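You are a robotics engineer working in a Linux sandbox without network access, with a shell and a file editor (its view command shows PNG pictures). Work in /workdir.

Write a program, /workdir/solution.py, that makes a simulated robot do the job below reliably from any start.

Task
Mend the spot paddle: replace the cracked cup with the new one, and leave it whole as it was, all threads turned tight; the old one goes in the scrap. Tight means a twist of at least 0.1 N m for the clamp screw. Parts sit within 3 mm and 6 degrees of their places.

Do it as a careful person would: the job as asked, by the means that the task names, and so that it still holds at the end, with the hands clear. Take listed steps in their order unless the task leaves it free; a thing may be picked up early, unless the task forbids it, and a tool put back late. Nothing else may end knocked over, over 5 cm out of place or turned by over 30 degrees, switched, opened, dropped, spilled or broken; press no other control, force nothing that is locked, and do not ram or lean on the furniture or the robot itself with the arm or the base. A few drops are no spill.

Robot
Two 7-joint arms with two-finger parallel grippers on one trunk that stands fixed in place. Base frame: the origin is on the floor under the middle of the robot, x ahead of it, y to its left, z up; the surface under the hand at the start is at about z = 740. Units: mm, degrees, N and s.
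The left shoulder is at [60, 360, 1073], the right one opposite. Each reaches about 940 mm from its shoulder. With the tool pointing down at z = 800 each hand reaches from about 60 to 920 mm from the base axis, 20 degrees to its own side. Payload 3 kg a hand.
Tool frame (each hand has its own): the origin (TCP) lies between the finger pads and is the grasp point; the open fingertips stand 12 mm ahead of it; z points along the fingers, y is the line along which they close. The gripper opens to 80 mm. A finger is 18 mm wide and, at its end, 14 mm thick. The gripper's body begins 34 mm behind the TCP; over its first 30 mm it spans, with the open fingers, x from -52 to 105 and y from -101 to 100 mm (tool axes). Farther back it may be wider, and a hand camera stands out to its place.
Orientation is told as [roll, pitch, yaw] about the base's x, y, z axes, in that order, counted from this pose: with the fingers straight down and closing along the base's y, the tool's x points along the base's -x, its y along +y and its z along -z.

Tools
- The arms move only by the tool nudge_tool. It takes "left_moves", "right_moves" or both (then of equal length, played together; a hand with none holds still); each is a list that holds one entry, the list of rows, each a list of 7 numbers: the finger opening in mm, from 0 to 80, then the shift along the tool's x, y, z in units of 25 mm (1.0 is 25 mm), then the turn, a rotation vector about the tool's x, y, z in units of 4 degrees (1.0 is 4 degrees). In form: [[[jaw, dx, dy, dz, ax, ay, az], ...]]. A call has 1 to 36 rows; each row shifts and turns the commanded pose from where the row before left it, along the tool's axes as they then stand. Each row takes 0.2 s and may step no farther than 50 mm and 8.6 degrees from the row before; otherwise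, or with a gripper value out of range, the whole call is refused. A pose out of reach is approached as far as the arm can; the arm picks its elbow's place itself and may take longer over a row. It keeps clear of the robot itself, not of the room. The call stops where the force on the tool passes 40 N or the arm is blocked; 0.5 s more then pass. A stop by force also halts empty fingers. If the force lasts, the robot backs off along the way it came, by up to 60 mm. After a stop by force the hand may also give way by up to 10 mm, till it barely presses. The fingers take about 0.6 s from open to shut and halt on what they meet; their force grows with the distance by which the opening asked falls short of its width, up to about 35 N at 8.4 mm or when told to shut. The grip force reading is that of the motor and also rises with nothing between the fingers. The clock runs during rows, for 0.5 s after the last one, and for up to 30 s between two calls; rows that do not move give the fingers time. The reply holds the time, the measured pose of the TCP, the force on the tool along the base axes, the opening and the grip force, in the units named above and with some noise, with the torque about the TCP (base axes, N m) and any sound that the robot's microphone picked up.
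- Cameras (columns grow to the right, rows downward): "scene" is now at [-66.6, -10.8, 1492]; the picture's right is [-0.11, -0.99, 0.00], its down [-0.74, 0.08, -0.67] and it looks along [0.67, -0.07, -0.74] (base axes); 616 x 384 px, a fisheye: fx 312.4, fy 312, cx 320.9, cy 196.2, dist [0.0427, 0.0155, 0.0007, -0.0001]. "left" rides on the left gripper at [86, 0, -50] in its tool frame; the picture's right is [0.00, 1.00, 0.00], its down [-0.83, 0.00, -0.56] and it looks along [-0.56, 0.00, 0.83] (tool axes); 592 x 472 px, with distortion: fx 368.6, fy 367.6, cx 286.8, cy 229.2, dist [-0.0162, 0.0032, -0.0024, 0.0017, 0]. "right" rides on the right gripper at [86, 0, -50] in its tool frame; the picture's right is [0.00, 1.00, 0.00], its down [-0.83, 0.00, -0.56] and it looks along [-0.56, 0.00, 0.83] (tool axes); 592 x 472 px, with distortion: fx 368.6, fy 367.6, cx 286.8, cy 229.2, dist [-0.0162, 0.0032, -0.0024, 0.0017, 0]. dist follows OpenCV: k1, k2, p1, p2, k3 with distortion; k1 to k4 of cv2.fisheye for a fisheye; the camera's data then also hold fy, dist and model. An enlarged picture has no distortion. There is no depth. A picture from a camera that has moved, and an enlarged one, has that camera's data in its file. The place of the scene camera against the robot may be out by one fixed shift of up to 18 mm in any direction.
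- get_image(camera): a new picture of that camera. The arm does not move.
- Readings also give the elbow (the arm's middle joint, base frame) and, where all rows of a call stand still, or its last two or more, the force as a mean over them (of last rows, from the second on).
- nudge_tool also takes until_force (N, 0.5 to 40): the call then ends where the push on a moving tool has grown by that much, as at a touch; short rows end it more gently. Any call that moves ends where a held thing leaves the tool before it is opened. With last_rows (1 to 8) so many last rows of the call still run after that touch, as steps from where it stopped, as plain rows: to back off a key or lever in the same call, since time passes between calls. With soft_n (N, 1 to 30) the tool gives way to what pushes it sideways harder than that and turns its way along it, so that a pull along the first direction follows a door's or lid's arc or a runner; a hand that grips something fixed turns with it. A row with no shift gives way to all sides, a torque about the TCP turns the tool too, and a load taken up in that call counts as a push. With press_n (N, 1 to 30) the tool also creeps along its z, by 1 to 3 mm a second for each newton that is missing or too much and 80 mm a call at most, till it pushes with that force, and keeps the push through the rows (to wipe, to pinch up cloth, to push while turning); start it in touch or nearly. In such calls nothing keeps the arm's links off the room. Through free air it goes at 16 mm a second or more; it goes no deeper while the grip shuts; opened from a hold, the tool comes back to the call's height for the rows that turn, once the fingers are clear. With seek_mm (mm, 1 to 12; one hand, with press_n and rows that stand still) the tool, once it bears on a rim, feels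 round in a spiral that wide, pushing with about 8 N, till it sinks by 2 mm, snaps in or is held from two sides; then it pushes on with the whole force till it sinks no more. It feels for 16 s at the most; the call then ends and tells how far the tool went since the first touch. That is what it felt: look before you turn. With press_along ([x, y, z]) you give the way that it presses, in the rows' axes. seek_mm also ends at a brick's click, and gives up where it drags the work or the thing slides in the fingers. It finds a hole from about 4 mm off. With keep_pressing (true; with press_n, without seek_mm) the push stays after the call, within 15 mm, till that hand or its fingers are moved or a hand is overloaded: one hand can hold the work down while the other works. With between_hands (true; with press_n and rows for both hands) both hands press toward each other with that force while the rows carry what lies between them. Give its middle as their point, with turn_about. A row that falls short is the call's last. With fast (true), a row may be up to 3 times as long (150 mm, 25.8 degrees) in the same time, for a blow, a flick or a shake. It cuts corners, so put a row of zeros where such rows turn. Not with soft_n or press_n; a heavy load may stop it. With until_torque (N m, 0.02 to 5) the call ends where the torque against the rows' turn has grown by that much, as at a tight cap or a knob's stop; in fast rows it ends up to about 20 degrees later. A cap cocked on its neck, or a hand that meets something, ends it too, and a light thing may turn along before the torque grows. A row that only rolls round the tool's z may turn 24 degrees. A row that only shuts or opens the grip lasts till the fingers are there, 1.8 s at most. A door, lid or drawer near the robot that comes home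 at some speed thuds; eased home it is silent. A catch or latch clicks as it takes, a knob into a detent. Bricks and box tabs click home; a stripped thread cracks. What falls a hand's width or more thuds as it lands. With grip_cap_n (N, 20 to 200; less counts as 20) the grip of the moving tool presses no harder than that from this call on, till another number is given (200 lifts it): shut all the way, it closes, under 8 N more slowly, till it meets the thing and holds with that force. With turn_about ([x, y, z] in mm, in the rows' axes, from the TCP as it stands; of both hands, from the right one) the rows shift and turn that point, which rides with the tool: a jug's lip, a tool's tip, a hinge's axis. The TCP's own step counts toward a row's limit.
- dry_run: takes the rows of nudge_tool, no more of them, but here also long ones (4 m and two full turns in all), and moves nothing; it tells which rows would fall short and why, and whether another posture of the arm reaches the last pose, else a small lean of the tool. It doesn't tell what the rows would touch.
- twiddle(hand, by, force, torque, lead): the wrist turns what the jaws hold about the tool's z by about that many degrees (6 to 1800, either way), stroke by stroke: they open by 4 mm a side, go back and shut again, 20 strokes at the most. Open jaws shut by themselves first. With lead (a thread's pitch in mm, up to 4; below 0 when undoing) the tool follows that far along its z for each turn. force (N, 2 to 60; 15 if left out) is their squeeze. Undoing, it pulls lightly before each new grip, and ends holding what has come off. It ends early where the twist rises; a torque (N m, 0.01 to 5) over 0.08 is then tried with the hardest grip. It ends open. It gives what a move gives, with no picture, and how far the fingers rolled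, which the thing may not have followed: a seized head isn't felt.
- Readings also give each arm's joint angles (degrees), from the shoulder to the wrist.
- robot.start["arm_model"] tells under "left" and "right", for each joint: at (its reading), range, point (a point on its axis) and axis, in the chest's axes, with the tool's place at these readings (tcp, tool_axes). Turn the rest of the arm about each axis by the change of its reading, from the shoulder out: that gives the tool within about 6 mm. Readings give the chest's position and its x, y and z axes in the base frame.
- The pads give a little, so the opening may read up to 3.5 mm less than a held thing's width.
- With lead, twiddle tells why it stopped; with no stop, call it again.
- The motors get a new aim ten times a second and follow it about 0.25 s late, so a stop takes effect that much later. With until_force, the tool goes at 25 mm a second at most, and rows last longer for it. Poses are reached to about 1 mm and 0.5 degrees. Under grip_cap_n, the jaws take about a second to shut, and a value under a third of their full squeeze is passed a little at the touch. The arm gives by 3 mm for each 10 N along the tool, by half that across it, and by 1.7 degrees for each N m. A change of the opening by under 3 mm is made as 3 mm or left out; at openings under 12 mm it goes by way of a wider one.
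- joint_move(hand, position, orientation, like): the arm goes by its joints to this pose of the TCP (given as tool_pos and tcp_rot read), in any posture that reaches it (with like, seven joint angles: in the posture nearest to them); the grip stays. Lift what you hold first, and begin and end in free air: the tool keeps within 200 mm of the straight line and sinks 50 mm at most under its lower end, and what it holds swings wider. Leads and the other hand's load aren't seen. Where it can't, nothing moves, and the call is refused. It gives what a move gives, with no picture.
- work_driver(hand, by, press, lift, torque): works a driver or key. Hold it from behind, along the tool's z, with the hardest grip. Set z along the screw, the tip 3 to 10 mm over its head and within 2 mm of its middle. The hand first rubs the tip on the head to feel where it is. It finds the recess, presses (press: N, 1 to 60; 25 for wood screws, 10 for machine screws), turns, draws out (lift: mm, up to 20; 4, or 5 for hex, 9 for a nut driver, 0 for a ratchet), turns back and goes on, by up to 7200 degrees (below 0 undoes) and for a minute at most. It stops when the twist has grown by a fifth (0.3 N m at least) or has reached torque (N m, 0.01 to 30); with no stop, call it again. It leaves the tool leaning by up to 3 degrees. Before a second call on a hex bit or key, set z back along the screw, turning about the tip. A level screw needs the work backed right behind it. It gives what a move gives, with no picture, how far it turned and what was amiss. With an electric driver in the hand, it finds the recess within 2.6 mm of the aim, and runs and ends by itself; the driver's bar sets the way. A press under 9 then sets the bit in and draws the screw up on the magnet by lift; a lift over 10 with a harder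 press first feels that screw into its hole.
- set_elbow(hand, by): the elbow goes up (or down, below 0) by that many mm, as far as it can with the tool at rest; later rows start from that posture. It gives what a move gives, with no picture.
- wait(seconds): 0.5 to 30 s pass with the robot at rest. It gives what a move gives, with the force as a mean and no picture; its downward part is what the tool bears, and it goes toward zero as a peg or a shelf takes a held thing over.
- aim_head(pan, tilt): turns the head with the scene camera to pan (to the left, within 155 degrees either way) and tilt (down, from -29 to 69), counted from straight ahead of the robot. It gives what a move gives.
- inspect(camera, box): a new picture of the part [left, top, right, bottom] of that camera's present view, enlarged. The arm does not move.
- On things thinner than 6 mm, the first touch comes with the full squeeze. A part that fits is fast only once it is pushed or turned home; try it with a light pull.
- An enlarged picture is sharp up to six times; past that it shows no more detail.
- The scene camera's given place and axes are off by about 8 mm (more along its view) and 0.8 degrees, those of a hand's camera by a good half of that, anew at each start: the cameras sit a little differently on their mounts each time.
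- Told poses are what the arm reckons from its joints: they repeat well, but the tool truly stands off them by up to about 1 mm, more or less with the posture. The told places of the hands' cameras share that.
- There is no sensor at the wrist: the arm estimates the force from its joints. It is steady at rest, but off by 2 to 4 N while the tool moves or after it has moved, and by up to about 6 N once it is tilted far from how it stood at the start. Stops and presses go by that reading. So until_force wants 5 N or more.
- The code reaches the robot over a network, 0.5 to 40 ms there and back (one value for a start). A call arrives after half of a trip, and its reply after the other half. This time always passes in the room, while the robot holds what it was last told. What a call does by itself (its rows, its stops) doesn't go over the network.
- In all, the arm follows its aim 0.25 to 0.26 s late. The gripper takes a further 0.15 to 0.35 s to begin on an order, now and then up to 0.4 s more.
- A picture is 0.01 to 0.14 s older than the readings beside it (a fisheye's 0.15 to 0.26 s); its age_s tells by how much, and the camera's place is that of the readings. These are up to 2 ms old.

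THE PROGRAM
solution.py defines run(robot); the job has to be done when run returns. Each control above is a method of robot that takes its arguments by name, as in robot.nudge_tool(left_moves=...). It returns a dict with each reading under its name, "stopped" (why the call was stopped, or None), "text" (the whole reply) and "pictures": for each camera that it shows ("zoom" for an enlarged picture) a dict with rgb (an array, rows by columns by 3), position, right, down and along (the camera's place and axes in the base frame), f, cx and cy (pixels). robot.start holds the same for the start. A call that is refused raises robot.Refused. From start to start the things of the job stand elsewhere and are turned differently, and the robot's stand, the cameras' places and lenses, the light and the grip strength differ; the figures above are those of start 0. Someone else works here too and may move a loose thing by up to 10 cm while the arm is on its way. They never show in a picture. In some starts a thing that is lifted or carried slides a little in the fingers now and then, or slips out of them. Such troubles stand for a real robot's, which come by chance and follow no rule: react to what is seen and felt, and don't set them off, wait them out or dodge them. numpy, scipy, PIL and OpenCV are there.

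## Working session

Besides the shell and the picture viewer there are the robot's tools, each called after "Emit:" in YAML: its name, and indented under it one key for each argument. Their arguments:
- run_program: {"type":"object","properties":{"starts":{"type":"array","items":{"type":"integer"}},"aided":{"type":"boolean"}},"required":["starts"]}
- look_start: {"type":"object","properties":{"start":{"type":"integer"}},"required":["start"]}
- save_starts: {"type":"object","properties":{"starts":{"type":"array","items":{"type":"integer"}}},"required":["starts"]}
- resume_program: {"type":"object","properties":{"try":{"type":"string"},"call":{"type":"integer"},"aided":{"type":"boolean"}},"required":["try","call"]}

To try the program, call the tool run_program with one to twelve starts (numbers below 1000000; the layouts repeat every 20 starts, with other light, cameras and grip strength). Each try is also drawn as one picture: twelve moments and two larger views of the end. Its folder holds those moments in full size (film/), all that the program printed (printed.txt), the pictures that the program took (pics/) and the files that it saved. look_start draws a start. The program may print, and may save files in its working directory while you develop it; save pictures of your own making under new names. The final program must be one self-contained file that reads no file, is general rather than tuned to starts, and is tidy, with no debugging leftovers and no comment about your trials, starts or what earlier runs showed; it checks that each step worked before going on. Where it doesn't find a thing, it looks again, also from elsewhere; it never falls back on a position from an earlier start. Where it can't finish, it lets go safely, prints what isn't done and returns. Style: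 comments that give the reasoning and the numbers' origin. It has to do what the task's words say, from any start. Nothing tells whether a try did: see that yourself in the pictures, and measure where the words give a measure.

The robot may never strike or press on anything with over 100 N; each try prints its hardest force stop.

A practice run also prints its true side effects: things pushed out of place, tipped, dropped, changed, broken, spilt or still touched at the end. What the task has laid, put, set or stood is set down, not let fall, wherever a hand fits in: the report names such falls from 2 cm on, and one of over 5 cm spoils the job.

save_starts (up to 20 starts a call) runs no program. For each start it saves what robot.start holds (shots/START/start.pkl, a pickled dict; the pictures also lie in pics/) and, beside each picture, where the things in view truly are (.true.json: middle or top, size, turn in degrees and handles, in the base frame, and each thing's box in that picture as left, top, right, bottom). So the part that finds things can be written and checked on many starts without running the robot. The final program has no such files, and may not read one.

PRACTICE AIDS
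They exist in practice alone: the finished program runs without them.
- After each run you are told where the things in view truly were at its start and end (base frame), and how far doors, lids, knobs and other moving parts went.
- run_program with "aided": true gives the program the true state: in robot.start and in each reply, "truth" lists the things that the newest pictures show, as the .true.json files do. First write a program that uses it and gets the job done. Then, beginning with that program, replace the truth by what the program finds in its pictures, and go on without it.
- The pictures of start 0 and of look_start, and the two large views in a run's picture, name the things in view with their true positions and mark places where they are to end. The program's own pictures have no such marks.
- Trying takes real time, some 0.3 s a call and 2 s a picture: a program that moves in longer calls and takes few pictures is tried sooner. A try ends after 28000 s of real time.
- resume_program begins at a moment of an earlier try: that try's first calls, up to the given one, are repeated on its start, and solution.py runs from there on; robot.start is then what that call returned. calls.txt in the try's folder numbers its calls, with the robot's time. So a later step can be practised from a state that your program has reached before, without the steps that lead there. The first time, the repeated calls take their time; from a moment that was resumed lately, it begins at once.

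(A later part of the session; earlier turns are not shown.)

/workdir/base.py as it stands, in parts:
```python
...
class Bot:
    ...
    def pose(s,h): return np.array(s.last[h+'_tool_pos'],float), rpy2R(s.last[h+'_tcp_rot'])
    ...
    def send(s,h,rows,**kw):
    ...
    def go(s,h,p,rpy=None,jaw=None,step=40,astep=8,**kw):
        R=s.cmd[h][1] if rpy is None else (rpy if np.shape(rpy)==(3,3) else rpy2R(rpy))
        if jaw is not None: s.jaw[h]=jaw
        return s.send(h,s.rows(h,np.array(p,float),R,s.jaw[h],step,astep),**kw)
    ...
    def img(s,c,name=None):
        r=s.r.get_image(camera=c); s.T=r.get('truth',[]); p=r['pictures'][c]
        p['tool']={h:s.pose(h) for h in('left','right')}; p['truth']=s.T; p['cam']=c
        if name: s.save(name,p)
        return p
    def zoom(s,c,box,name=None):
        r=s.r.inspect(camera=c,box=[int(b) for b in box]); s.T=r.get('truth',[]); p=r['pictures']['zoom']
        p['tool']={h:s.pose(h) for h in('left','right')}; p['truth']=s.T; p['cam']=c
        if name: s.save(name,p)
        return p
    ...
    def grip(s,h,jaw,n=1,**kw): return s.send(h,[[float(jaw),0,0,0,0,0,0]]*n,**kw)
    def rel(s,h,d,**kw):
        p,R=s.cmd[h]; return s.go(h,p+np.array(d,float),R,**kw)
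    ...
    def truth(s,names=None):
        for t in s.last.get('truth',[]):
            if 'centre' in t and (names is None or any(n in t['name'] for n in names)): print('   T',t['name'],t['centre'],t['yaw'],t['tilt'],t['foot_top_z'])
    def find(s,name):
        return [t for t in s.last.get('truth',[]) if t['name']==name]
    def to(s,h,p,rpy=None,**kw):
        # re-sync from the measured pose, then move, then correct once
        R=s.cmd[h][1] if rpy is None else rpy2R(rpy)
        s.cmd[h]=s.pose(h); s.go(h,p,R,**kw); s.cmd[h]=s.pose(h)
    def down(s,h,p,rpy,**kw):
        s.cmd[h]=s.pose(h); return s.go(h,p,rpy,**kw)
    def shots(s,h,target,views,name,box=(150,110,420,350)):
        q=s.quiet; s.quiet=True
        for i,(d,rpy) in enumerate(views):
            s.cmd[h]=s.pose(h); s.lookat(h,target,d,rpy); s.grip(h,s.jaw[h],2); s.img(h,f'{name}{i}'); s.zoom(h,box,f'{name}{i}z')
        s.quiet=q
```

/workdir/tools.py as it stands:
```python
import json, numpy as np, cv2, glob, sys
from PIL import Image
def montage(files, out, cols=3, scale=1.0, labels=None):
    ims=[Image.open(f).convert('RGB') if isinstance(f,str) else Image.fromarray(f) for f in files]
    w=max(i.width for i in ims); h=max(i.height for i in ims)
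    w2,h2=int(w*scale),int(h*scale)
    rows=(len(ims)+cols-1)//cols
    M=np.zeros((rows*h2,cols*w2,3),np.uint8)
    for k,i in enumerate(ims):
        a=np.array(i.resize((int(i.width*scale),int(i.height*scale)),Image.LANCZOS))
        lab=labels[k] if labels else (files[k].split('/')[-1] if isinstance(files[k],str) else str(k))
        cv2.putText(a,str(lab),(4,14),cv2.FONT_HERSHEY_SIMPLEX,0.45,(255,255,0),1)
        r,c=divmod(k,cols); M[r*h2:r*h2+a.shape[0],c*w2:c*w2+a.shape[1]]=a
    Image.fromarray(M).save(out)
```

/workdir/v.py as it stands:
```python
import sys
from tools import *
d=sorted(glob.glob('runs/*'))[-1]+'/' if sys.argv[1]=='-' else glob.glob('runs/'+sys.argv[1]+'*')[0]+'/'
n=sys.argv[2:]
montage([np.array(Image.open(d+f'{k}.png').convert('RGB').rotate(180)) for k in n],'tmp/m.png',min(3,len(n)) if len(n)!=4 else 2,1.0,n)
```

Emit:
resume_program:
  try: "008_start0"
  call: 218
  aided: true

```text
start 0: the program ran to its end; ended at 426 s after 98 calls; force stops 0; side effects: spotp carrier was pushed out of place; spotp cup is still touched; picture: runs/009_start0/film.png
truly, at the start (base frame, mm): new cup middle [595.0, 250.0, 765.0], turned -90.0 degrees; clamp bar middle [455.0, 50.0, 801.0], turned -90.0 degrees; screw cover middle [455.0, 50.0, 813.0], turned -90.0 degrees; cracked cup middle [414.0, 50.0, 783.0], turned -90.0 degrees; scrap top [575.0, -90.0, 752.0], turned -90.0 degrees; red scrap tray middle [575.0, -90.0, 760.0], turned -90.0 degrees; cross screwdriver middle [435.0, -208.0, 763.0], turned 0.0 degrees; spot paddle leaflet middle [786.0, 60.0, 873.0], turned -86.0 degrees; spot paddle board middle [485.0, 50.0, 756.0], turned -90.0 degrees; paddle carrier middle [427.0, 50.0, 780.0], turned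 -90.0 degrees; grey sorting bin middle [950.0, -345.0, 767.0], turned -90.0 degrees
truly, at the end (base frame, mm): new cup middle [413.0, 50.0, 783.0], turned -90.0 degrees; rubber pad strip middle [369.0, 238.0, 758.0], turned -90.0 degrees; clamp bar middle [426.0, 239.0, 760.0], turned -90.0 degrees; cracked cup middle [590.0, -96.0, 779.0], turned -88.0 degrees; scrap top [611.0, -122.0, 752.0], turned -110.0 degrees; spot paddle board middle [485.0, 50.0, 756.0], turned -90.0 degrees; paddle carrier middle [487.0, 25.0, 780.0], turned -78.0 degrees; cross screwdriver middle [435.0, -208.0, 763.0], turned 0.0 degrees; red scrap tray middle [611.0, -122.0, 760.0], turned -110.0 degrees; spot paddle leaflet middle [786.0, 61.0, 873.0], turned -86.0 degrees
e [ 0.  -0.9  0.1] F [1.1, 0.32, -0.29] T [0.04, 0.25, -0.01] gap 71.4 34.5  
r 379.8 [399.6, 49.0, 835.5] [0.1, 0.1, -179.8] e [-0.4 -1.   0.5] F [-0.2, 1.0, -2.4] T [-0.11, 0.07, -0.22] gap 71.4 35.0  
   T cracked cup [414.0, 49.0, 823.0] -90.0 0 [806.0, 840.0]
r 381.7 [560.2, -90.6, 835.1] [-0.1, -0.1, 179.9] e [ 0.2 -0.6  0.1] F [-1.1, 1.6, -1.7] T [-0.26, -0.07, -0.07] gap 71.4 35.6  
r 383.2 [561.6, -89.3, 804.1] [-1.3, 0.3, -179.9] e [1.6 0.7 9.1] F [-4.0, -4.9, 20.0] T [0.68, 0.01, 0.0] gap 71.4 34.5  
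r 384.4 [561.5, -89.2, 802.3] [-0.4, 0.4, -179.9] e [0. 0. 0.] F [0.0, 0.6, -0.9] T [-0.09, 0.17, -0.08] gap 71.4 34.8 stopped in row 3 (right hand): the force on the tool changed 
r 385.5 [560.1, -89.8, 803.2] [0.1, 0.3, -179.9] e [-1.4 -0.6  0.9] F [-0.16, 0.49, -1.22] T [-0.08, 0.08, -0.15] gap 80.0 0.1  
r 386.7 [560.7, -88.3, 903.1] [0.1, 0.3, -179.9] e [-0.8  0.9  0.8] F [1.1, 0.7, -1.5] T [-0.06, 0.12, -0.22] gap 80.0 0.1  
   T cracked cup [585.0, -93.0, 780.0] -90.0 18 [743.0, 817.0]
r 406.6 [438.3, -397.9, 1008.1] [-0.7, 1.1, -2.1] e [-11.7   2.1   8.1] F [0.0, 1.6, 0.1] T [0.03, 0.07, -0.16] gap 80.0 0.0  
l 407.4 [523.4, 244.3, 889.1] [-0.4, -0.1, 87.3] e [ 73.4 -55.7 -60.9] F [0.8, 1.2, -2.0] T [-0.09, 0.07, -0.05] gap 80.0 0.0  
l 410.3 [580.5, 249.2, 859.5] [-0.1, 0.0, 180.0] e [ 0.5 -0.8 -0.5] F [0.6, -0.5, -0.3] T [0.07, 0.09, 0.11] gap 80.0 0.1  
l 411.9 [579.2, 250.3, 821.0] [-0.1, 0.0, 179.7] e [-0.8  0.3  1. ] F [1.0, 0.3, 0.1] T [-0.01, -0.04, 0.2] gap 80.0 0.1  
l 414.4 [580.4, 250.6, 776.0] [0.2, -0.1, -179.9] e [ 0.4  0.6 -1. ] F [-0.7, -1.0, -0.7] T [0.27, -0.17, -0.13] gap 80.0 0.1  
l 416.1 [580.5, 250.7, 776.1] [0.2, -0.1, -179.9] e [ 0.5  0.7 -0.9] F [-0.85, -1.01, -0.35] T [0.25, -0.15, -0.15] gap 72.0 35.4  
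l 418.0 [580.0, 250.6, 835.9] [0.2, -0.1, -179.9] e [ 0.   0.6 -1.1] F [-0.1, -0.1, -1.3] T [0.17, -0.03, -0.04] gap 72.0 35.3  
   T new cup [594.0, 251.0, 825.0] -90.0 0 [808.0, 842.0]
l 420.2 [400.2, 49.9, 839.8] [0.2, -0.1, -179.9] e [ 0.2 -0.1 -0.2] F [1.0, 0.7, -1.7] T [0.05, 0.15, 0.09] gap 72.0 35.3  
l 421.5 [401.0, 50.0, 825.0] [0.0, 0.0, -179.9] e [1. 0. 1.] F [0.6, -0.9, -1.3] T [0.14, -0.09, 0.23] gap 72.0 34.7  
   T new cup [415.0, 50.0, 814.0] -90.0 0 [796.0, 831.0]
l 426.3 [399.4, 50.4, 793.8] [0.2, 0.3, -179.9] e [0. 0. 0.] F [0.3, 0.1, -0.9] T [-0.08, -0.23, 0.02] gap 72.0 35.0 stopped in row 18 (left hand): the force on the tool changed 
   T new cup [413.0, 50.0, 783.0] -90.0 1 [765.0, 800.0]
```

```bash
cd /workdir; cut -c1-190 $(ls -d runs/* | tail -1)/printed.txt | head -24; python3 v.py - bare0z bare1z bare2z n0 n3 n3z
```

```text
l 322.5 [369.2, 193.9, 849.8] [0.1, -0.3, -89.9] e [ 0.2  0.9 -0.2] F [0.6, -0.7, -1.0] T [0.08, -0.06, -0.04] gap 21.3 34.6  
l 324.1 [369.6, 192.8, 779.2] [0.1, 0.2, -90.0] e [ 0.6 -0.2 -0.8] F [0.3, -0.4, -1.0] T [0.06, 0.01, -0.04] gap 21.3 35.2  
l 326.3 [369.3, 192.5, 768.5] [0.0, 0.1, -90.1] e [0. 0. 0.] F [0.6, -0.7, 0.6] T [0.09, 0.01, -0.1] gap 21.3 34.5 stopped in row 8 (left hand): the force on the tool changed  
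l 327.5 [369.3, 192.5, 768.5] [0.0, 0.1, -90.1] e [0. 0. 0.] F [0.68, -0.59, 0.63] T [0.09, 0.02, -0.09] gap 34.2 0.1  
l 328.6 [368.9, 193.1, 868.9] [0.1, 0.0, -90.0] e [-0.4  0.6  0.4] F [0.3, -0.7, -0.1] T [-0.01, -0.19, -0.02] gap 34.2 0.0  
   T rubber pad strip [369.0, 238.0, 758.0] -90.0 0 [756.0, 761.0]
   T clamp bar [426.0, 239.0, 760.0] -90.0 0 [756.0, 765.0]
l 330.1 [368.8, 192.9, 868.9] [0.0, 0.1, -90.1] e [-0.5  0.4  0.4] F [-0.31, -0.87, 0.41] T [0.07, -0.21, 0.0] gap 80.0 0.0  
l 355.6 [523.6, 244.0, 889.0] [-0.4, -0.1, 87.3] e [  73.6 -156.  -167. ] F [-0.4, -0.3, 0.6] T [0.1, -0.07, -0.02] gap 80.0 0.1  
r 371.3 [399.5, 49.7, 860.1] [-0.4, -0.3, -179.9] e [-0.5 -0.3  0.1] F [-0.5, 1.0, -1.1] T [-0.17, 0.16, -0.09] gap 79.6 0.1  
r 372.6 [400.3, 50.6, 829.8] [0.1, 0.1, -179.9] e [ 0.3  0.6 -0.2] F [-0.1, -0.4, -0.5] T [-0.07, 0.08, -0.07] gap 79.6 0.1  
r 374.8 [400.0, 49.2, 795.1] [0.1, 0.1, -179.9] e [ 0.  -0.8  0.1] F [1.1, 0.8, 0.1] T [-0.04, 0.25, -0.01] gap 79.6 0.0  
r 376.2 [400.0, 49.1, 795.1] [0.1, 0.1, -179.8] e [ 0.  -0.9  0.1] F [1.1, 0.32, -0.29] T [0.04, 0.25, -0.01] gap 71.4 34.5  
r 379.8 [399.6, 49.0, 835.5] [0.1, 0.1, -179.8] e [-0.4 -1.   0.5] F [-0.2, 1.0, -2.4] T [-0.11, 0.07, -0.22] gap 71.4 35.0  
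   T cracked cup [414.0, 49.0, 823.0] -90.0 0 [806.0, 840.0]
r 381.7 [560.2, -90.6, 835.1] [-0.1, -0.1, 179.9] e [ 0.2 -0.6  0.1] F [-1.1, 1.6, -1.7] T [-0.26, -0.07, -0.07] gap 71.4 35.6  
r 383.2 [561.6, -89.3, 804.1] [-1.3, 0.3, -179.9] e [1.6 0.7 9.1] F [-4.0, -4.9, 20.0] T [0.68, 0.01, 0.0] gap 71.4 34.5  
r 384.4 [561.5, -89.2, 802.3] [-0.4, 0.4, -179.9] e [0. 0. 0.] F [0.0, 0.6, -0.9] T [-0.09, 0.17, -0.08] gap 71.4 34.8 stopped in row 3 (right hand): the force on the tool changed 
r 385.5 [560.1, -89.8, 803.2] [0.1, 0.3, -179.9] e [-1.4 -0.6  0.9] F [-0.16, 0.49, -1.22] T [-0.08, 0.08, -0.15] gap 80.0 0.1  
r 386.7 [560.7, -88.3, 903.1] [0.1, 0.3, -179.9] e [-0.8  0.9  0.8] F [1.1, 0.7, -1.5] T [-0.06, 0.12, -0.22] gap 80.0 0.1  
   T cracked cup [585.0, -93.0, 780.0] -90.0 18 [743.0, 817.0]
r 406.6 [438.3, -397.9, 1008.1] [-0.7, 1.1, -2.1] e [-11.7   2.1   8.1] F [0.0, 1.6, 0.1] T [0.03, 0.07, -0.16] gap 80.0 0.0  
l 407.4 [523.4, 244.3, 889.1] [-0.4, -0.1, 87.3] e [ 73.4 -55.7 -60.9] F [0.8, 1.2, -2.0] T [-0.09, 0.07, -0.05] gap 80.0 0.0  
l 410.3 [580.5, 249.2, 859.5] [-0.1, 0.0, 180.0] e [ 0.5 -0.8 -0.5] F [0.6, -0.5, -0.3] T [0.07, 0.09, 0.11] gap 80.0 0.1  
```

View /workdir/tmp/m.png

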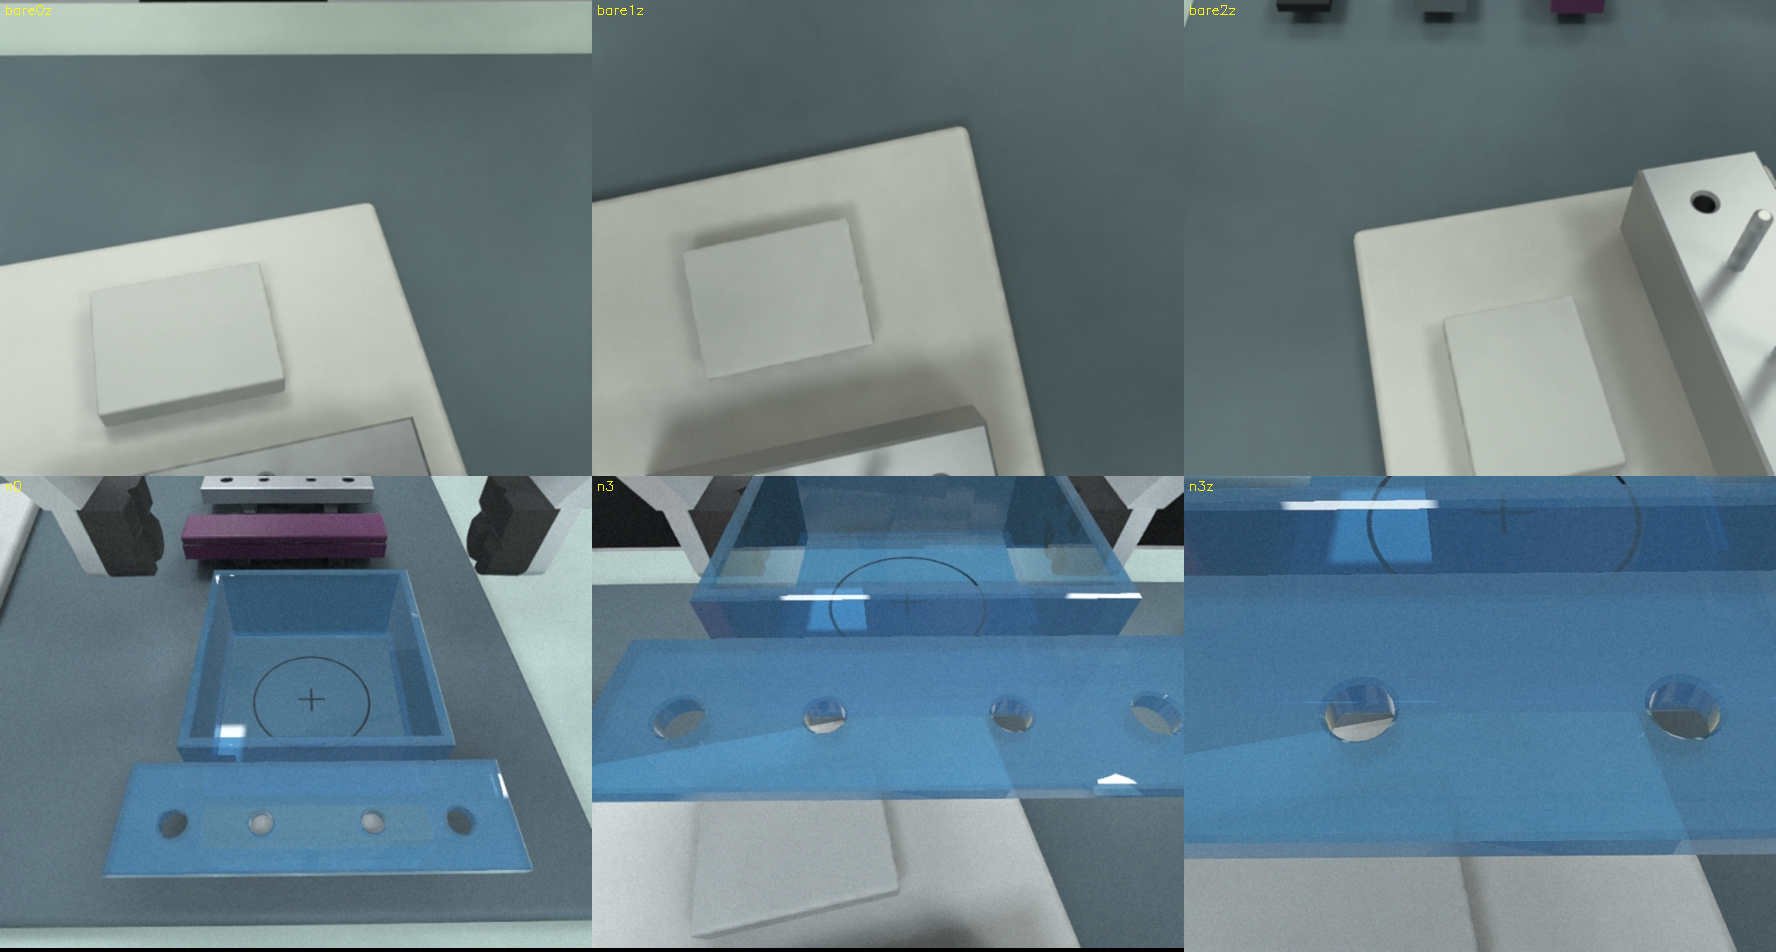

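```bash
cd /workdir; python3 v.py - rest0 rest1z new0 new1z new2 old2; tail -100 runs/009_start0/calls.txt | awk '{printf "%s:%s:%s  ", $1,$2,$4}'
```

```text
217:320.5:nudge_tool  218:320.6:get_image  219:322.5:nudge_tool  220:324.1:nudge_tool  221:326.3:nudge_tool  222:327.5:nudge_tool  223:328.6:nudge_tool  224:328.6:get_image  225:330.1:nudge_tool  226:331.3:nudge_tool  227:332.2:nudge_tool  228:332.2:get_image  229:332.4:inspect  230:335.6:nudge_tool  231:336.5:nudge_tool  232:336.5:get_image  233:336.7:inspect  234:342.0:nudge_tool  235:343.0:nudge_tool  236:343.0:get_image  237:343.2:inspect  238:347.3:nudge_tool  239:348.2:nudge_tool  240:348.2:get_image  241:348.4:inspect  242:349.4:nudge_tool  243:350.3:nudge_tool  244:350.3:get_image  245:350.5:inspect  246:351.4:nudge_tool  247:352.4:nudge_tool  248:352.4:get_image  249:352.6:inspect  250:353.5:nudge_tool  251:354.4:nudge_tool  252:354.5:get_image  253:354.7:inspect  254:355.6:nudge_tool  255:359.2:nudge_tool  256:360.9:nudge_tool  257:361.0:get_image  258:361.2:inspect  259:364.2:nudge_tool  260:365.2:nudge_tool  261:365.2:get_image  262:365.4:inspect  263:368.5:nudge_tool  264:369.4:nudge_tool  265:369.5:get_image  266:369.7:inspect  267:371.3:nudge_tool  268:372.6:nudge_tool  269:372.6:get_image  270:374.8:nudge_tool  271:376.2:nudge_tool  272:376.3:get_image  273:379.8:nudge_tool  274:379.8:get_image  275:381.7:nudge_tool  276:383.2:nudge_tool  277:384.4:nudge_tool  278:385.5:nudge_tool  279:386.7:nudge_tool  280:386.7:get_image  281:388.4:nudge_tool  282:389.3:nudge_tool  283:389.4:get_image  284:389.6:inspect  285:391.1:nudge_tool  286:392.0:nudge_tool  287:392.0:get_image  288:392.2:inspect  289:395.3:nudge_tool  290:396.3:nudge_tool  291:396.3:get_image  292:396.5:inspect  293:399.6:nudge_tool  294:400.6:nudge_tool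  295:400.6:get_image  296:400.8:inspect  297:402.3:nudge_tool  298:403.3:nudge_tool  299:403.3:get_image  300:403.5:inspect  301:406.6:nudge_tool  302:407.4:nudge_tool  303:410.3:nudge_tool  304:411.9:nudge_tool  305:411.9:get_image  306:414.4:nudge_tool  307:416.1:nudge_tool  308:416.1:get_image  309:418.0:nudge_tool  310:418.1:get_image  311:420.2:nudge_tool  312:421.5:nudge_tool  313:421.6:get_image  314:421.8:inspect  315:426.3:nudge_tool  316:426.3:get_image  
```

View /workdir/tmp/m.png

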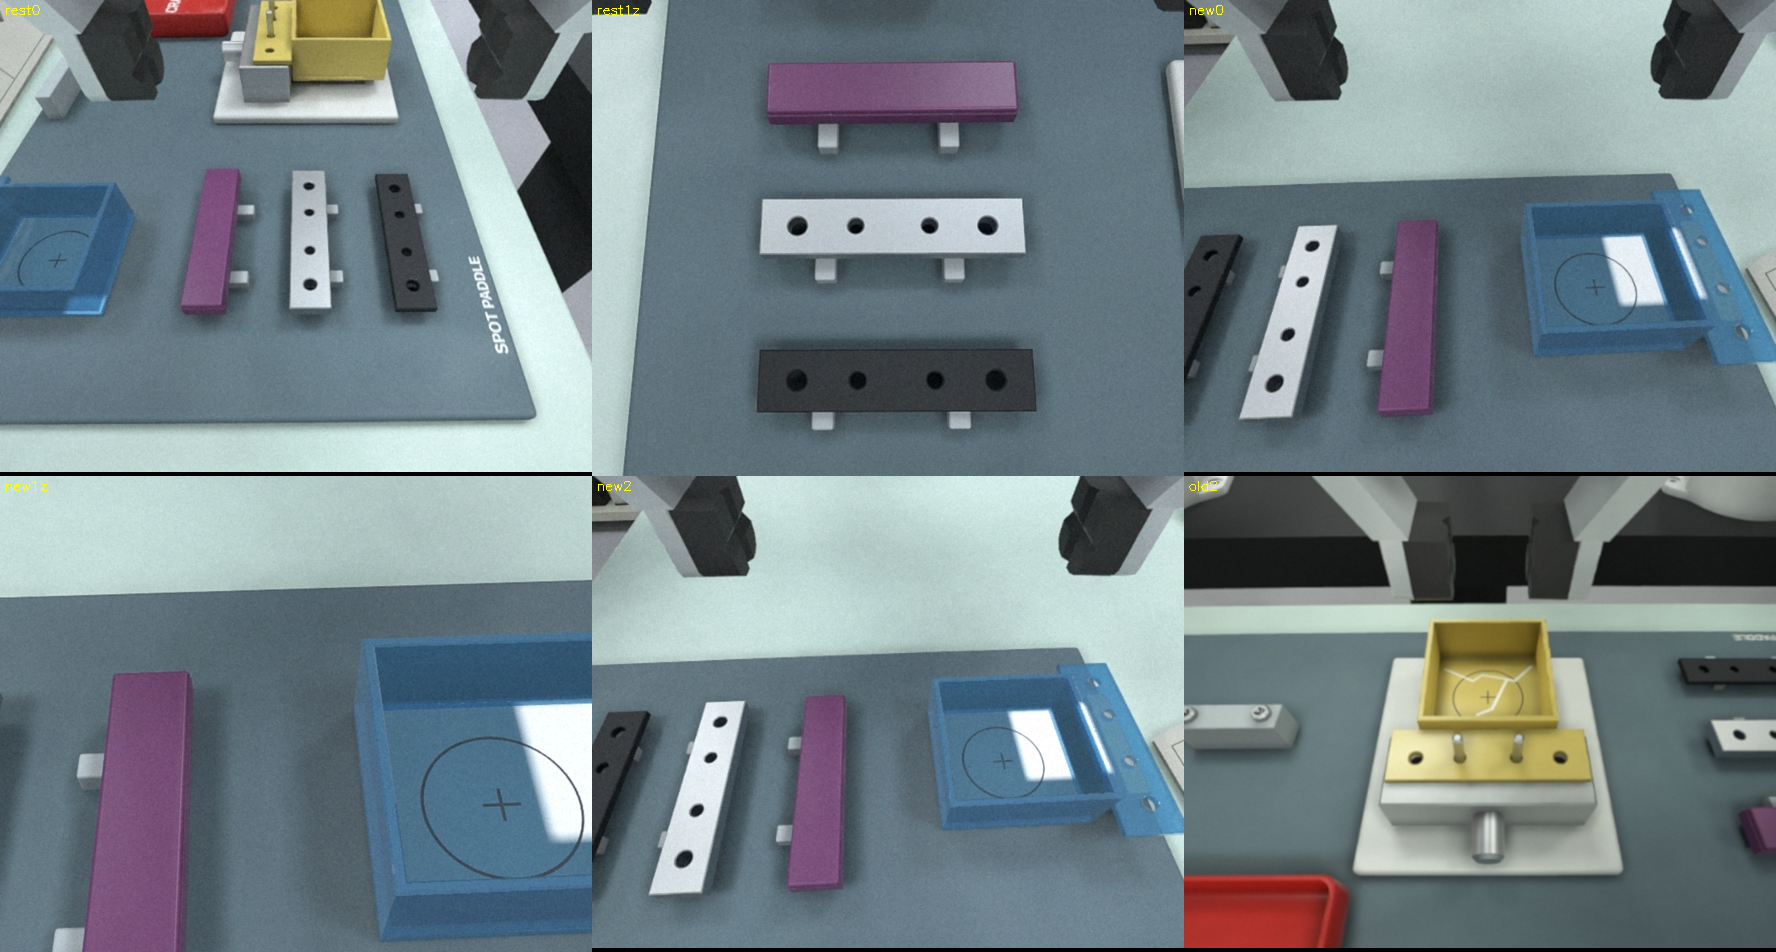

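```bash
cd /workdir; cat > ex.py <<'EOF'
def run(robot):
    b=Bot(robot); x=455
    h='left'; b.to(h,[500,250,950],[0,0,0]); b.to(h,[450,400,1000],[0,0,-20])
    b.shots(h,[595,250,770],[(190,[0,0,0]),(190,[0,25,0]),(190,[0,0,-90]),(190,[0,25,-60])],'new')
    b.to(h,[450,400,1000],[0,0,-20])
    h='right'
    b.to(h,[400,50,860],[0,0,180]); b.to(h,[560,-90,860],[0,0,180]); b.down(h,[560,-90,795],[0,0,180],step=10); b.down(h,[560,-90,775],[0,0,180],step=2,until_force=5); b.grip(h,80); b.rel(h,[0,0,100]); b.img(h,'o3'); b.truth(['cracked'])
    b.shots(h,[440,50,790],[(200,[0,0,180]),(200,[0,30,180]),(200,[0,0,90]),(200,[0,0,0]),(200,[0,30,0])],'bare')
    b.shots(h,[600,-50,760],[(260,[0,10,0]),(260,[0,10,80])],'tray')
    b.to(h,[450,-400,1000],[0,0,0])
    h='left'
    b.to(h,[450,300,950],[0,0,-90]); b.to(h,[580,250,860],[0,0,-180]); b.down(h,[580,250,820],[0,0,-180],step=8); b.img(h,'n0'); b.down(h,[580,250,777],[0,0,-180],step=5,until_force=6); b.grip(h,0); b.img(h,'n1')
    b.rel(h,[0,0,80],step=10); b.img(h,'n2'); b.truth(['new'])
    b.to(h,[400,50,860],[0,0,-180]); b.down(h,[400,50,824],[0,0,-180],step=4); b.img(h,'n3'); b.zoom(h,[120,120,460,340],'n3z'); b.truth(['new'])
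    b.down(h,[400,50,790],[0,0,-180],step=2,until_force=6); b.img(h,'n4'); b.truth(['new'])
    b.grip(h,80); b.rel(h,[0,0,80],step=10); b.img(h,'n5'); b.truth(['new'])
    def move(name,off,zg,zp):
        t=b.find(name)[0]['centre']; 
        b.to(h,[t[0],t[1]+off,850],[0,0,-90],jaw=34); b.down(h,[t[0],t[1]+off,t[2]+25],[0,0,-90],step=10); b.down(h,[t[0],t[1]+off,zg],[0,0,-90],step=3); b.grip(h,0)
        b.rel(h,[0,0,80],step=10); b.to(h,[x,50+off,850],[0,0,-90]); b.down(h,[x,50+off,830],[0,0,-90],step=4); b.img(h,name[:5]+'1'); b.truth([name])
        b.down(h,[x,50+off,zp],[0,0,-90],step=2,until_force=6); b.truth([name]); b.grip(h,32); b.rel(h,[0,0,60],step=10); b.img(h,name[:5]+'2'); b.truth([name])
    b.to(h,[420,200,950],[0,0,-90]); b.img(h); b.last['truth']=b.T
    T=b.T
    move('rubber pad strip',-46,768.6,800)
    b.last['truth']=T
    move('clamp bar',0,772,808)
    b.to(h,[450,400,1000],[0,0,-20])
EOF
cat base.py ex.py > solution.py
```

```text
(no output)
```

Emit:
resume_program:
  try: "009_start0"
  call: 274
  aided: true

```text
start 0: the program ran to its end; ended at 494 s after 100 calls; force stops 0; side effects: none; picture: runs/010_start0/film.png
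truly, at the start (base frame, mm): new cup middle [595.0, 250.0, 765.0], turned -90.0 degrees; clamp bar middle [455.0, 50.0, 801.0], turned -90.0 degrees; screw cover middle [455.0, 50.0, 813.0], turned -90.0 degrees; cracked cup middle [414.0, 50.0, 783.0], turned -90.0 degrees; scrap top [575.0, -90.0, 752.0], turned -90.0 degrees; red scrap tray middle [575.0, -90.0, 760.0], turned -90.0 degrees; cross screwdriver middle [435.0, -208.0, 763.0], turned 0.0 degrees; spot paddle leaflet middle [786.0, 60.0, 873.0], turned -86.0 degrees; spot paddle board middle [485.0, 50.0, 756.0], turned -90.0 degrees; paddle carrier middle [427.0, 50.0, 780.0], turned -90.0 degrees; grey sorting bin middle [950.0, -345.0, 767.0], turned -90.0 degrees
truly, at the end (base frame, mm): new cup middle [415.0, 49.0, 783.0], turned -90.0 degrees; rubber pad strip middle [455.0, 50.0, 794.0], turned -89.0 degrees; clamp bar middle [455.0, 50.0, 801.0], turned -90.0 degrees; clamp screw middle [415.0, -86.0, 763.0], turned -68.0 degrees; clamp screw middle [415.0, -130.0, 763.0], turned -114.0 degrees; screw cover middle [483.0, 238.0, 762.0], turned -90.0 degrees; cracked cup middle [574.0, -90.0, 769.0], turned -90.0 degrees; scrap top [575.0, -90.0, 752.0], turned -90.0 degrees; cross screwdriver middle [435.0, -208.0, 763.0], turned 0.0 degrees; red scrap tray middle [575.0, -90.0, 760.0], turned -90.0 degrees; paddle carrier middle [427.0, 50.0, 780.0], turned -90.0 degrees; spot paddle board middle [485.0, 50.0, 756.0], turned -90.0 degrees
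 [0.05, -0.17, 0.02] gap 21.3 35.1  
l 463.8 [454.8, 3.0, 850.9] [0.3, -0.1, -90.3] e [-0.2 -1.   0.9] F [-0.1, 0.9, -0.6] T [-0.19, -0.09, -0.01] gap 21.3 34.8  
l 465.6 [454.7, 4.6, 829.6] [-0.1, -0.1, -89.9] e [-0.3  0.6 -0.4] F [0.8, -0.6, 0.1] T [0.25, 0.03, 0.12] gap 21.3 35.2  
   T rubber pad strip [455.0, 50.0, 819.0] -90.0 0 [816.0, 822.0]
l 469.4 [454.6, 3.9, 804.6] [-0.1, -0.1, -89.9] e [0. 0. 0.] F [-0.3, -0.4, 0.2] T [0.13, -0.13, 0.17] gap 21.3 34.9 stopped in row 15 (left hand): the force on the tool changed 
   T rubber pad strip [455.0, 50.0, 795.0] -90.0 1 [792.0, 798.0]
l 470.6 [454.6, 4.7, 804.8] [-0.1, -0.1, -89.9] e [0.  0.8 0.2] F [-0.37, -0.85, 0.14] T [0.14, -0.12, 0.21] gap 32.1 0.1  
l 472.3 [454.7, 4.8, 864.7] [-0.1, -0.1, -89.9] e [0.1 0.9 0.1] F [1.0, 0.1, 0.8] T [0.03, 0.01, -0.1] gap 32.1 0.0  
   T rubber pad strip [455.0, 50.0, 794.0] -90.0 0 [792.0, 797.0]
l 474.2 [426.0, 238.9, 850.8] [0.1, -0.2, -90.0] e [ 0.  -0.1  0.8] F [1.0, 1.4, 0.4] T [-0.03, -0.09, -0.03] gap 32.1 0.1  
l 476.2 [426.5, 238.5, 784.4] [0.2, 0.3, -90.1] e [ 0.5 -0.5 -0.6] F [0.7, 0.5, -0.5] T [0.06, 0.01, 0.11] gap 32.1 0.0  
l 477.8 [425.8, 239.1, 772.4] [-0.2, 0.2, -90.0] e [-0.2  0.1  0.4] F [-0.4, 0.4, 0.7] T [-0.07, 0.04, 0.08] gap 32.1 0.1  
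l 478.9 [426.1, 239.2, 772.4] [-0.3, 0.2, -90.0] e [0.1 0.2 0.4] F [-0.28, 0.23, 0.55] T [-0.06, -0.03, 0.08] gap 20.9 35.0  
l 481.1 [426.2, 239.4, 852.6] [-0.3, 0.2, -90.0] e [0.2 0.4 0.6] F [0.2, 0.4, -0.6] T [-0.01, -0.1, -0.03] gap 20.9 35.3  
l 482.6 [455.3, 49.6, 849.5] [-0.1, -0.1, -89.8] e [ 0.3 -0.4 -0.5] F [-0.3, -0.3, -1.0] T [0.1, -0.21, -0.04] gap 20.9 35.3  
l 484.1 [454.9, 50.1, 830.5] [0.3, -0.2, -90.3] e [-0.1  0.1  0.5] F [-0.9, -0.5, 0.3] T [0.11, -0.21, 0.3] gap 20.9 35.3  
   T clamp bar [455.0, 50.0, 819.0] -90.0 1 [814.0, 824.0]
l 487.2 [454.8, 49.9, 813.4] [-0.1, 0.3, -89.9] e [0. 0. 0.] F [-0.8, 0.9, 1.4] T [-0.14, 0.07, 0.1] gap 20.9 35.3 stopped in row 12 (left hand): the force on the tool changed 
   T clamp bar [455.0, 50.0, 802.0] -90.0 0 [797.0, 806.0]
l 488.3 [454.8, 49.9, 813.4] [-0.1, 0.3, -89.9] e [0. 0. 0.] F [-0.15, 1.07, -0.02] T [-0.17, 0.05, 0.06] gap 31.9 0.1  
l 490.1 [454.0, 50.6, 873.3] [-0.1, 0.3, -89.9] e [-0.8  0.7 -0.1] F [0.0, 0.6, -1.0] T [-0.16, -0.01, -0.05] gap 31.9 0.0  
   T clamp bar [455.0, 50.0, 801.0] -90.0 0 [797.0, 806.0]
l 493.6 [451.8, 399.4, 999.9] [0.0, -0.1, -20.1] e [ 1.8 -0.6 -0.1] F [-0.2, 1.2, 0.0] T [0.06, 0.01, -0.07] gap 31.9 0.1
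```

```bash
cd /workdir; cut -c1-190 $(ls -d runs/* | tail -1)/printed.txt | head -32; tail -1 $(ls -d runs/* | tail -1)/calls.txt; python3 v.py - bare0z bare1z bare2z n3 n5 clamp2
```

```text
l 380.6 [523.4, 244.0, 889.1] [-0.4, -0.1, 87.3] e [ 23.4  -6.  -60.9] F [0.9, -0.5, 0.4] T [0.12, -0.01, 0.04] gap 80.0 0.0  
l 381.3 [523.4, 244.0, 889.1] [-0.4, -0.1, 87.3] e [  73.4 -156.  -110.9] F [0.8, -0.5, 0.3] T [0.12, -0.02, 0.04] gap 80.0 0.1  
l 390.5 [523.4, 243.4, 889.1] [-0.4, -0.1, 87.3] e [  73.4 -156.6 -110.9] F [1.2, -1.2, 0.0] T [0.21, 0.0, 0.02] gap 80.0 0.0  
r 391.4 [400.6, 49.9, 860.9] [0.0, -0.2, 179.7] e [ 0.6 -0.1  0.9] F [0.9, 0.0, -1.7] T [-0.03, 0.12, -0.11] gap 71.4 35.2  
r 393.1 [559.7, -88.8, 860.2] [0.0, 0.2, -179.9] e [-0.3  1.2  0.2] F [-0.6, -0.7, -1.4] T [0.07, 0.09, -0.11] gap 71.4 35.2  
r 395.2 [559.7, -89.9, 794.4] [0.0, -0.2, -179.9] e [-0.3  0.1 -0.6] F [-0.6, 1.3, -1.1] T [-0.05, -0.05, 0.0] gap 71.4 35.3  
r 397.6 [560.0, -89.9, 781.1] [0.1, 0.2, -180.0] e [0. 0. 0.] F [-0.1, 1.2, 0.3] T [-0.16, 0.06, -0.02] gap 71.4 34.6 stopped in row 9 (right hand): the force on the tool changed 
r 398.7 [560.0, -89.9, 781.1] [0.1, 0.2, -180.0] e [0. 0. 0.] F [0.0, 1.1, -0.07] T [-0.15, 0.04, -0.01] gap 80.0 0.0  
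r 399.9 [559.9, -91.0, 880.8] [0.1, 0.2, -180.0] e [-0.1 -1.1 -0.3] F [-0.3, 1.5, -2.0] T [-0.03, -0.02, -0.19] gap 80.0 0.1  
   T cracked cup [574.0, -90.0, 769.0] -90.0 0 [752.0, 786.0]
r 426.9 [449.7, -399.9, 999.1] [0.3, -0.1, 0.0] e [-0.3  0.1 -0.9] F [-0.7, -0.2, -0.3] T [0.08, -0.03, -0.07] gap 80.0 0.0  
l 427.7 [523.4, 243.4, 889.2] [-0.4, -0.1, 87.3] e [ 73.4 -56.6 -60.8] F [-0.3, -0.1, -0.2] T [-0.03, -0.3, -0.12] gap 80.0 0.0  
l 430.6 [579.7, 249.5, 859.4] [-0.1, 0.0, 180.0] e [-0.3 -0.5 -0.6] F [1.6, -0.7, -0.7] T [0.18, 0.1, 0.33] gap 80.0 0.0  
l 432.1 [579.9, 250.4, 819.9] [-0.2, 0.0, 179.8] e [-0.1  0.4 -0.1] F [0.8, -1.1, -0.1] T [0.15, -0.1, -0.07] gap 80.0 0.1  
l 434.7 [580.9, 249.6, 777.6] [0.4, -0.1, 179.8] e [ 0.9 -0.4  0.6] F [-0.6, 0.3, 1.0] T [0.06, -0.13, -0.12] gap 80.0 0.2  
l 436.3 [580.7, 249.7, 777.1] [0.4, -0.1, -179.9] e [ 0.7 -0.3  0.1] F [-0.03, 0.26, 0.28] T [0.1, -0.05, -0.06] gap 71.4 35.1  
l 438.7 [580.1, 250.3, 857.2] [0.4, -0.1, -179.9] e [0.1 0.3 0.2] F [-0.5, -0.1, -1.7] T [0.0, -0.08, 0.08] gap 71.4 34.9  
   T new cup [594.0, 250.0, 845.0] -90.0 0 [828.0, 862.0]
l 440.8 [400.1, 49.8, 859.8] [-0.3, 0.1, 179.8] e [ 0.1 -0.2 -0.2] F [1.5, 1.6, -1.3] T [0.07, 0.05, 0.06] gap 71.4 34.8  
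l 443.1 [400.4, 49.6, 823.2] [0.3, -0.1, -179.7] e [ 0.4 -0.4 -0.8] F [0.3, 0.1, -1.0] T [0.0, -0.14, 0.0] gap 71.4 35.0  
   T new cup [414.0, 50.0, 811.0] -90.0 0 [794.0, 828.0]
l 447.5 [400.3, 49.5, 795.2] [0.1, 0.0, 179.8] e [0. 0. 0.] F [0.5, 1.1, -1.0] T [0.0, 0.09, 0.03] gap 71.4 35.1 stopped in row 17 (left hand): the force on the tool changed 
   T new cup [414.0, 49.0, 783.0] -90.0 0 [766.0, 801.0]
l 448.9 [400.3, 49.5, 795.2] [0.1, 0.0, 179.8] e [0. 0. 0.] F [0.49, 0.75, -1.1] T [0.0, 0.08, 0.01] gap 80.0 0.1  
l 451.0 [399.7, 49.9, 874.8] [-0.3, 0.1, 179.8] e [-0.6  0.4 -0.4] F [0.8, -0.9, -0.6] T [0.14, -0.09, 0.0] gap 80.0 0.0  
   T new cup [414.0, 50.0, 783.0] -90.0 0 [766.0, 800.0]
l 454.2 [420.1, 199.4, 950.1] [0.2, -0.3, -90.0] e [ 0.1 -0.6  0.1] F [1.0, -0.2, -1.0] T [-0.1, -0.07, -0.05] gap 80.0 0.1  
l 455.4 [368.8, 192.5, 850.1] [0.0, 0.3, -89.9] e [-0.2  0.5  0.1] F [0.4, 0.4, -0.4] T [0.02, -0.12, 0.01] gap 33.8 0.1  
l 457.3 [368.2, 191.1, 782.8] [-0.2, -0.2, -89.9] e [-0.8 -0.9 -0.2] F [-0.4, 1.0, 1.6] T [-0.21, -0.12, 0.05] gap 33.8 0.1  
l 458.8 [369.2, 192.7, 768.7] [-0.2, -0.1, -89.9] e [0.2 0.7 0.1] F [0.2, -1.3, 0.1] T [-0.06, -0.16, 0.09] gap 33.8 0.0  
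l 459.9 [369.2, 192.6, 768.7] [-0.2, 0.3, -89.9] e [0.2 0.6 0.1] F [-0.06, -0.83, -0.55] T [-0.12, -0.15, 0.09] gap 21.3 35.4  
l 462.1 [369.6, 192.9, 849.2] [-0.2, 0.3, -89.9] e [0.6 0.9 0.6] F [1.1, -0.3, -0.5] T [0.05, -0.17, 0.02] gap 21.3 35.1  
374 493.6 s nudge_tool
```

View /workdir/tmp/m.png

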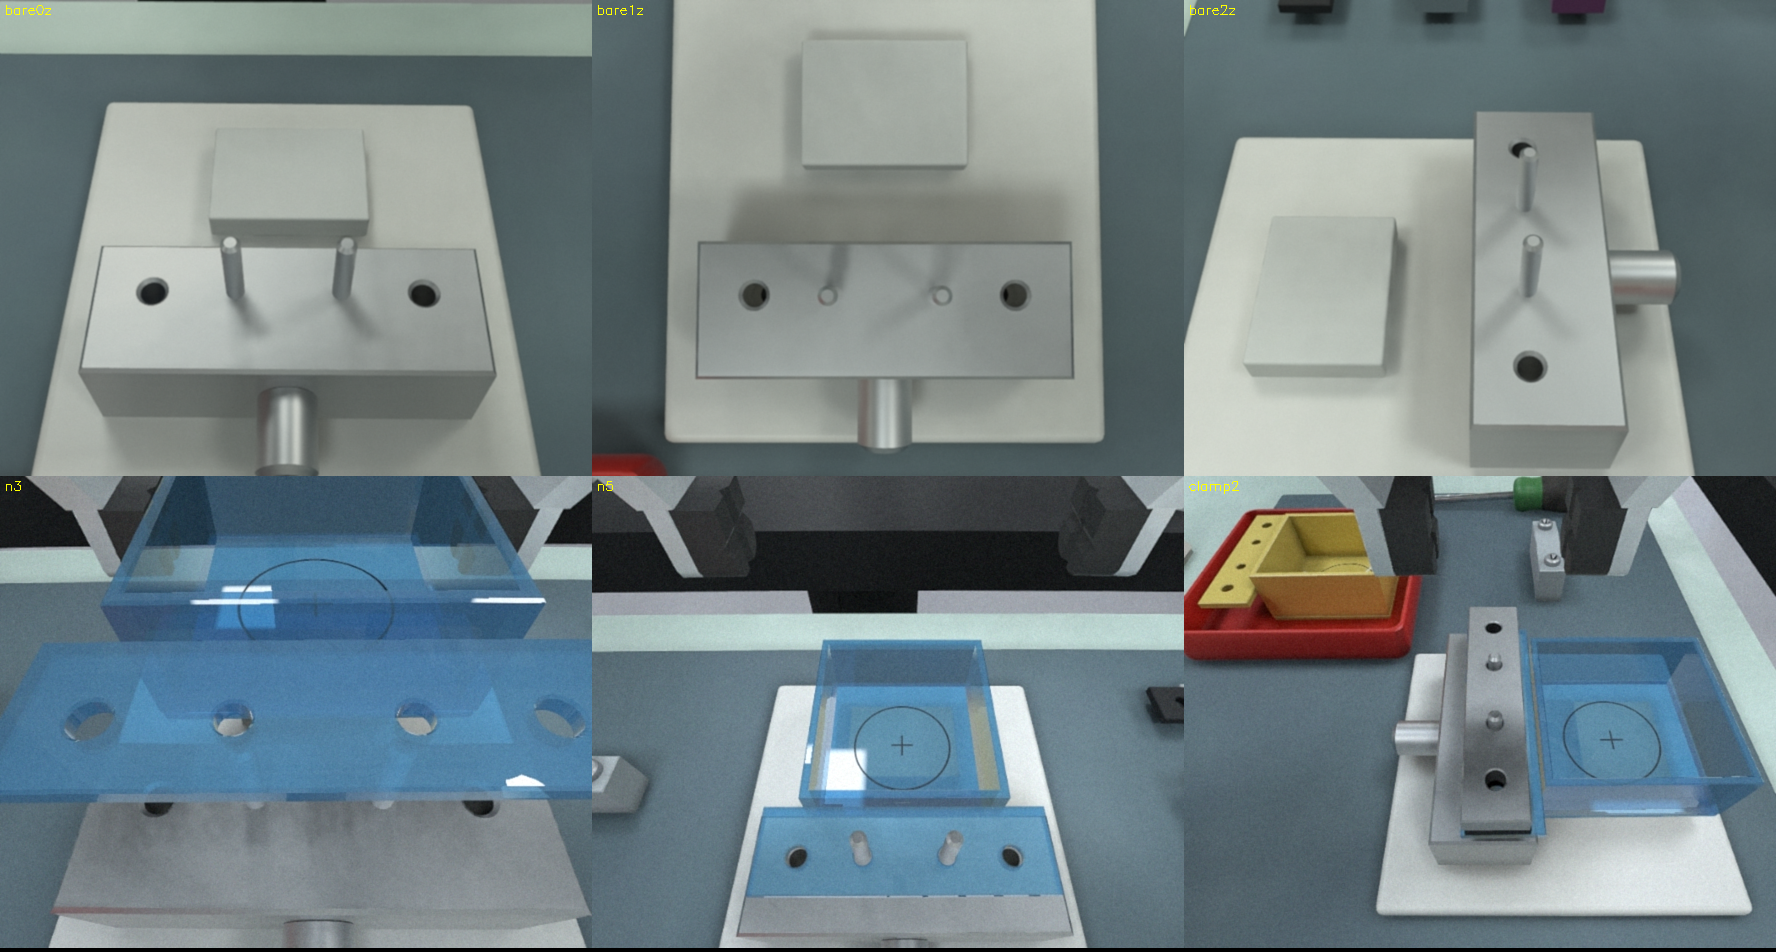

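```bash
cd /workdir; cat > ex.py <<'EOF'
def run(robot):
    b=Bot(robot); x=455
    h='right'
    def sc(y): return min(b.find('clamp screw'),key=lambda t:abs(t['centre'][1]-y))
    for ys,y in((-85.5,86),(-130,14)):
        b.to(h,[415,ys,840],[0,0,90],jaw=20); b.img(h); b.down(h,[415,ys,800],[0,0,90],step=10); b.down(h,[415,ys,785.5],[0,0,90],step=3); b.grip(h,0)
        b.go(h,[415,ys,860],step=5); b.to(h,[x,y,860],[0,0,130]); b.down(h,[x,y,846],[0,0,130],step=3); b.img(h,f'i{y}'); b.truth(['clamp screw'])
        b.down(h,[x,y,815],[0,0,130],step=2,until_force=5); b.truth(['clamp screw'])
        b.quiet=True
        for i in range(24):
            l=b.send(h,[[0,0,0,0,0,0,0]]+[[0,0,0,0.055/25,0,0,5]]*4); t=sc(y)
            print(i,t['yaw'],t['foot_top_z'],t['tilt'],l['right_tool_pos'],l['right_wrist_force'],l['right_finger_gap'],[(k,v) for k,v in l.items() if 'sound' in k])
            b.send(h,[[18,0,0,0,0,0,0]]+[[18,0,0,0,0,0,-5]]*4)
            if i in(0,1,5,10,15,20): p=b.pose(h)[0]; b.down(h,[x,y,max(818.7,p[2]-(1 if i<2 else 0))],[0,0,130])
            if i>=16: b.down(h,[x,y,818.7],[0,0,130])
        b.quiet=False
        b.rel(h,[0,0,40])
    b.to(h,[450,-400,1000],[0,0,0])
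    h='left'
    b.to(h,[483,238,850],[0,0,-90],jaw=34); b.img(h); b.down(h,[483,238,785],[0,0,-90],step=10); b.down(h,[483,238,770],[0,0,-90],step=3); b.grip(h,0)
    b.rel(h,[0,0,80],step=10); b.to(h,[x,50,850],[0,0,-90]); b.down(h,[x,50,832],[0,0,-90],step=4); b.img(h,'c1'); b.truth(['cover'])
    for i in range(20):
        b.rel(h,[0,0,-1]); b.truth(['cover'])
        if 'sound' in b.last['text']: print(b.last['text'])
        if b.last['left_wrist_force'][2]>25: break
    b.grip(h,34); b.rel(h,[0,0,60]); b.img(h,'c2'); b.truth()
EOF
cat base.py ex.py > solution.py
```

```text
(no output)
```

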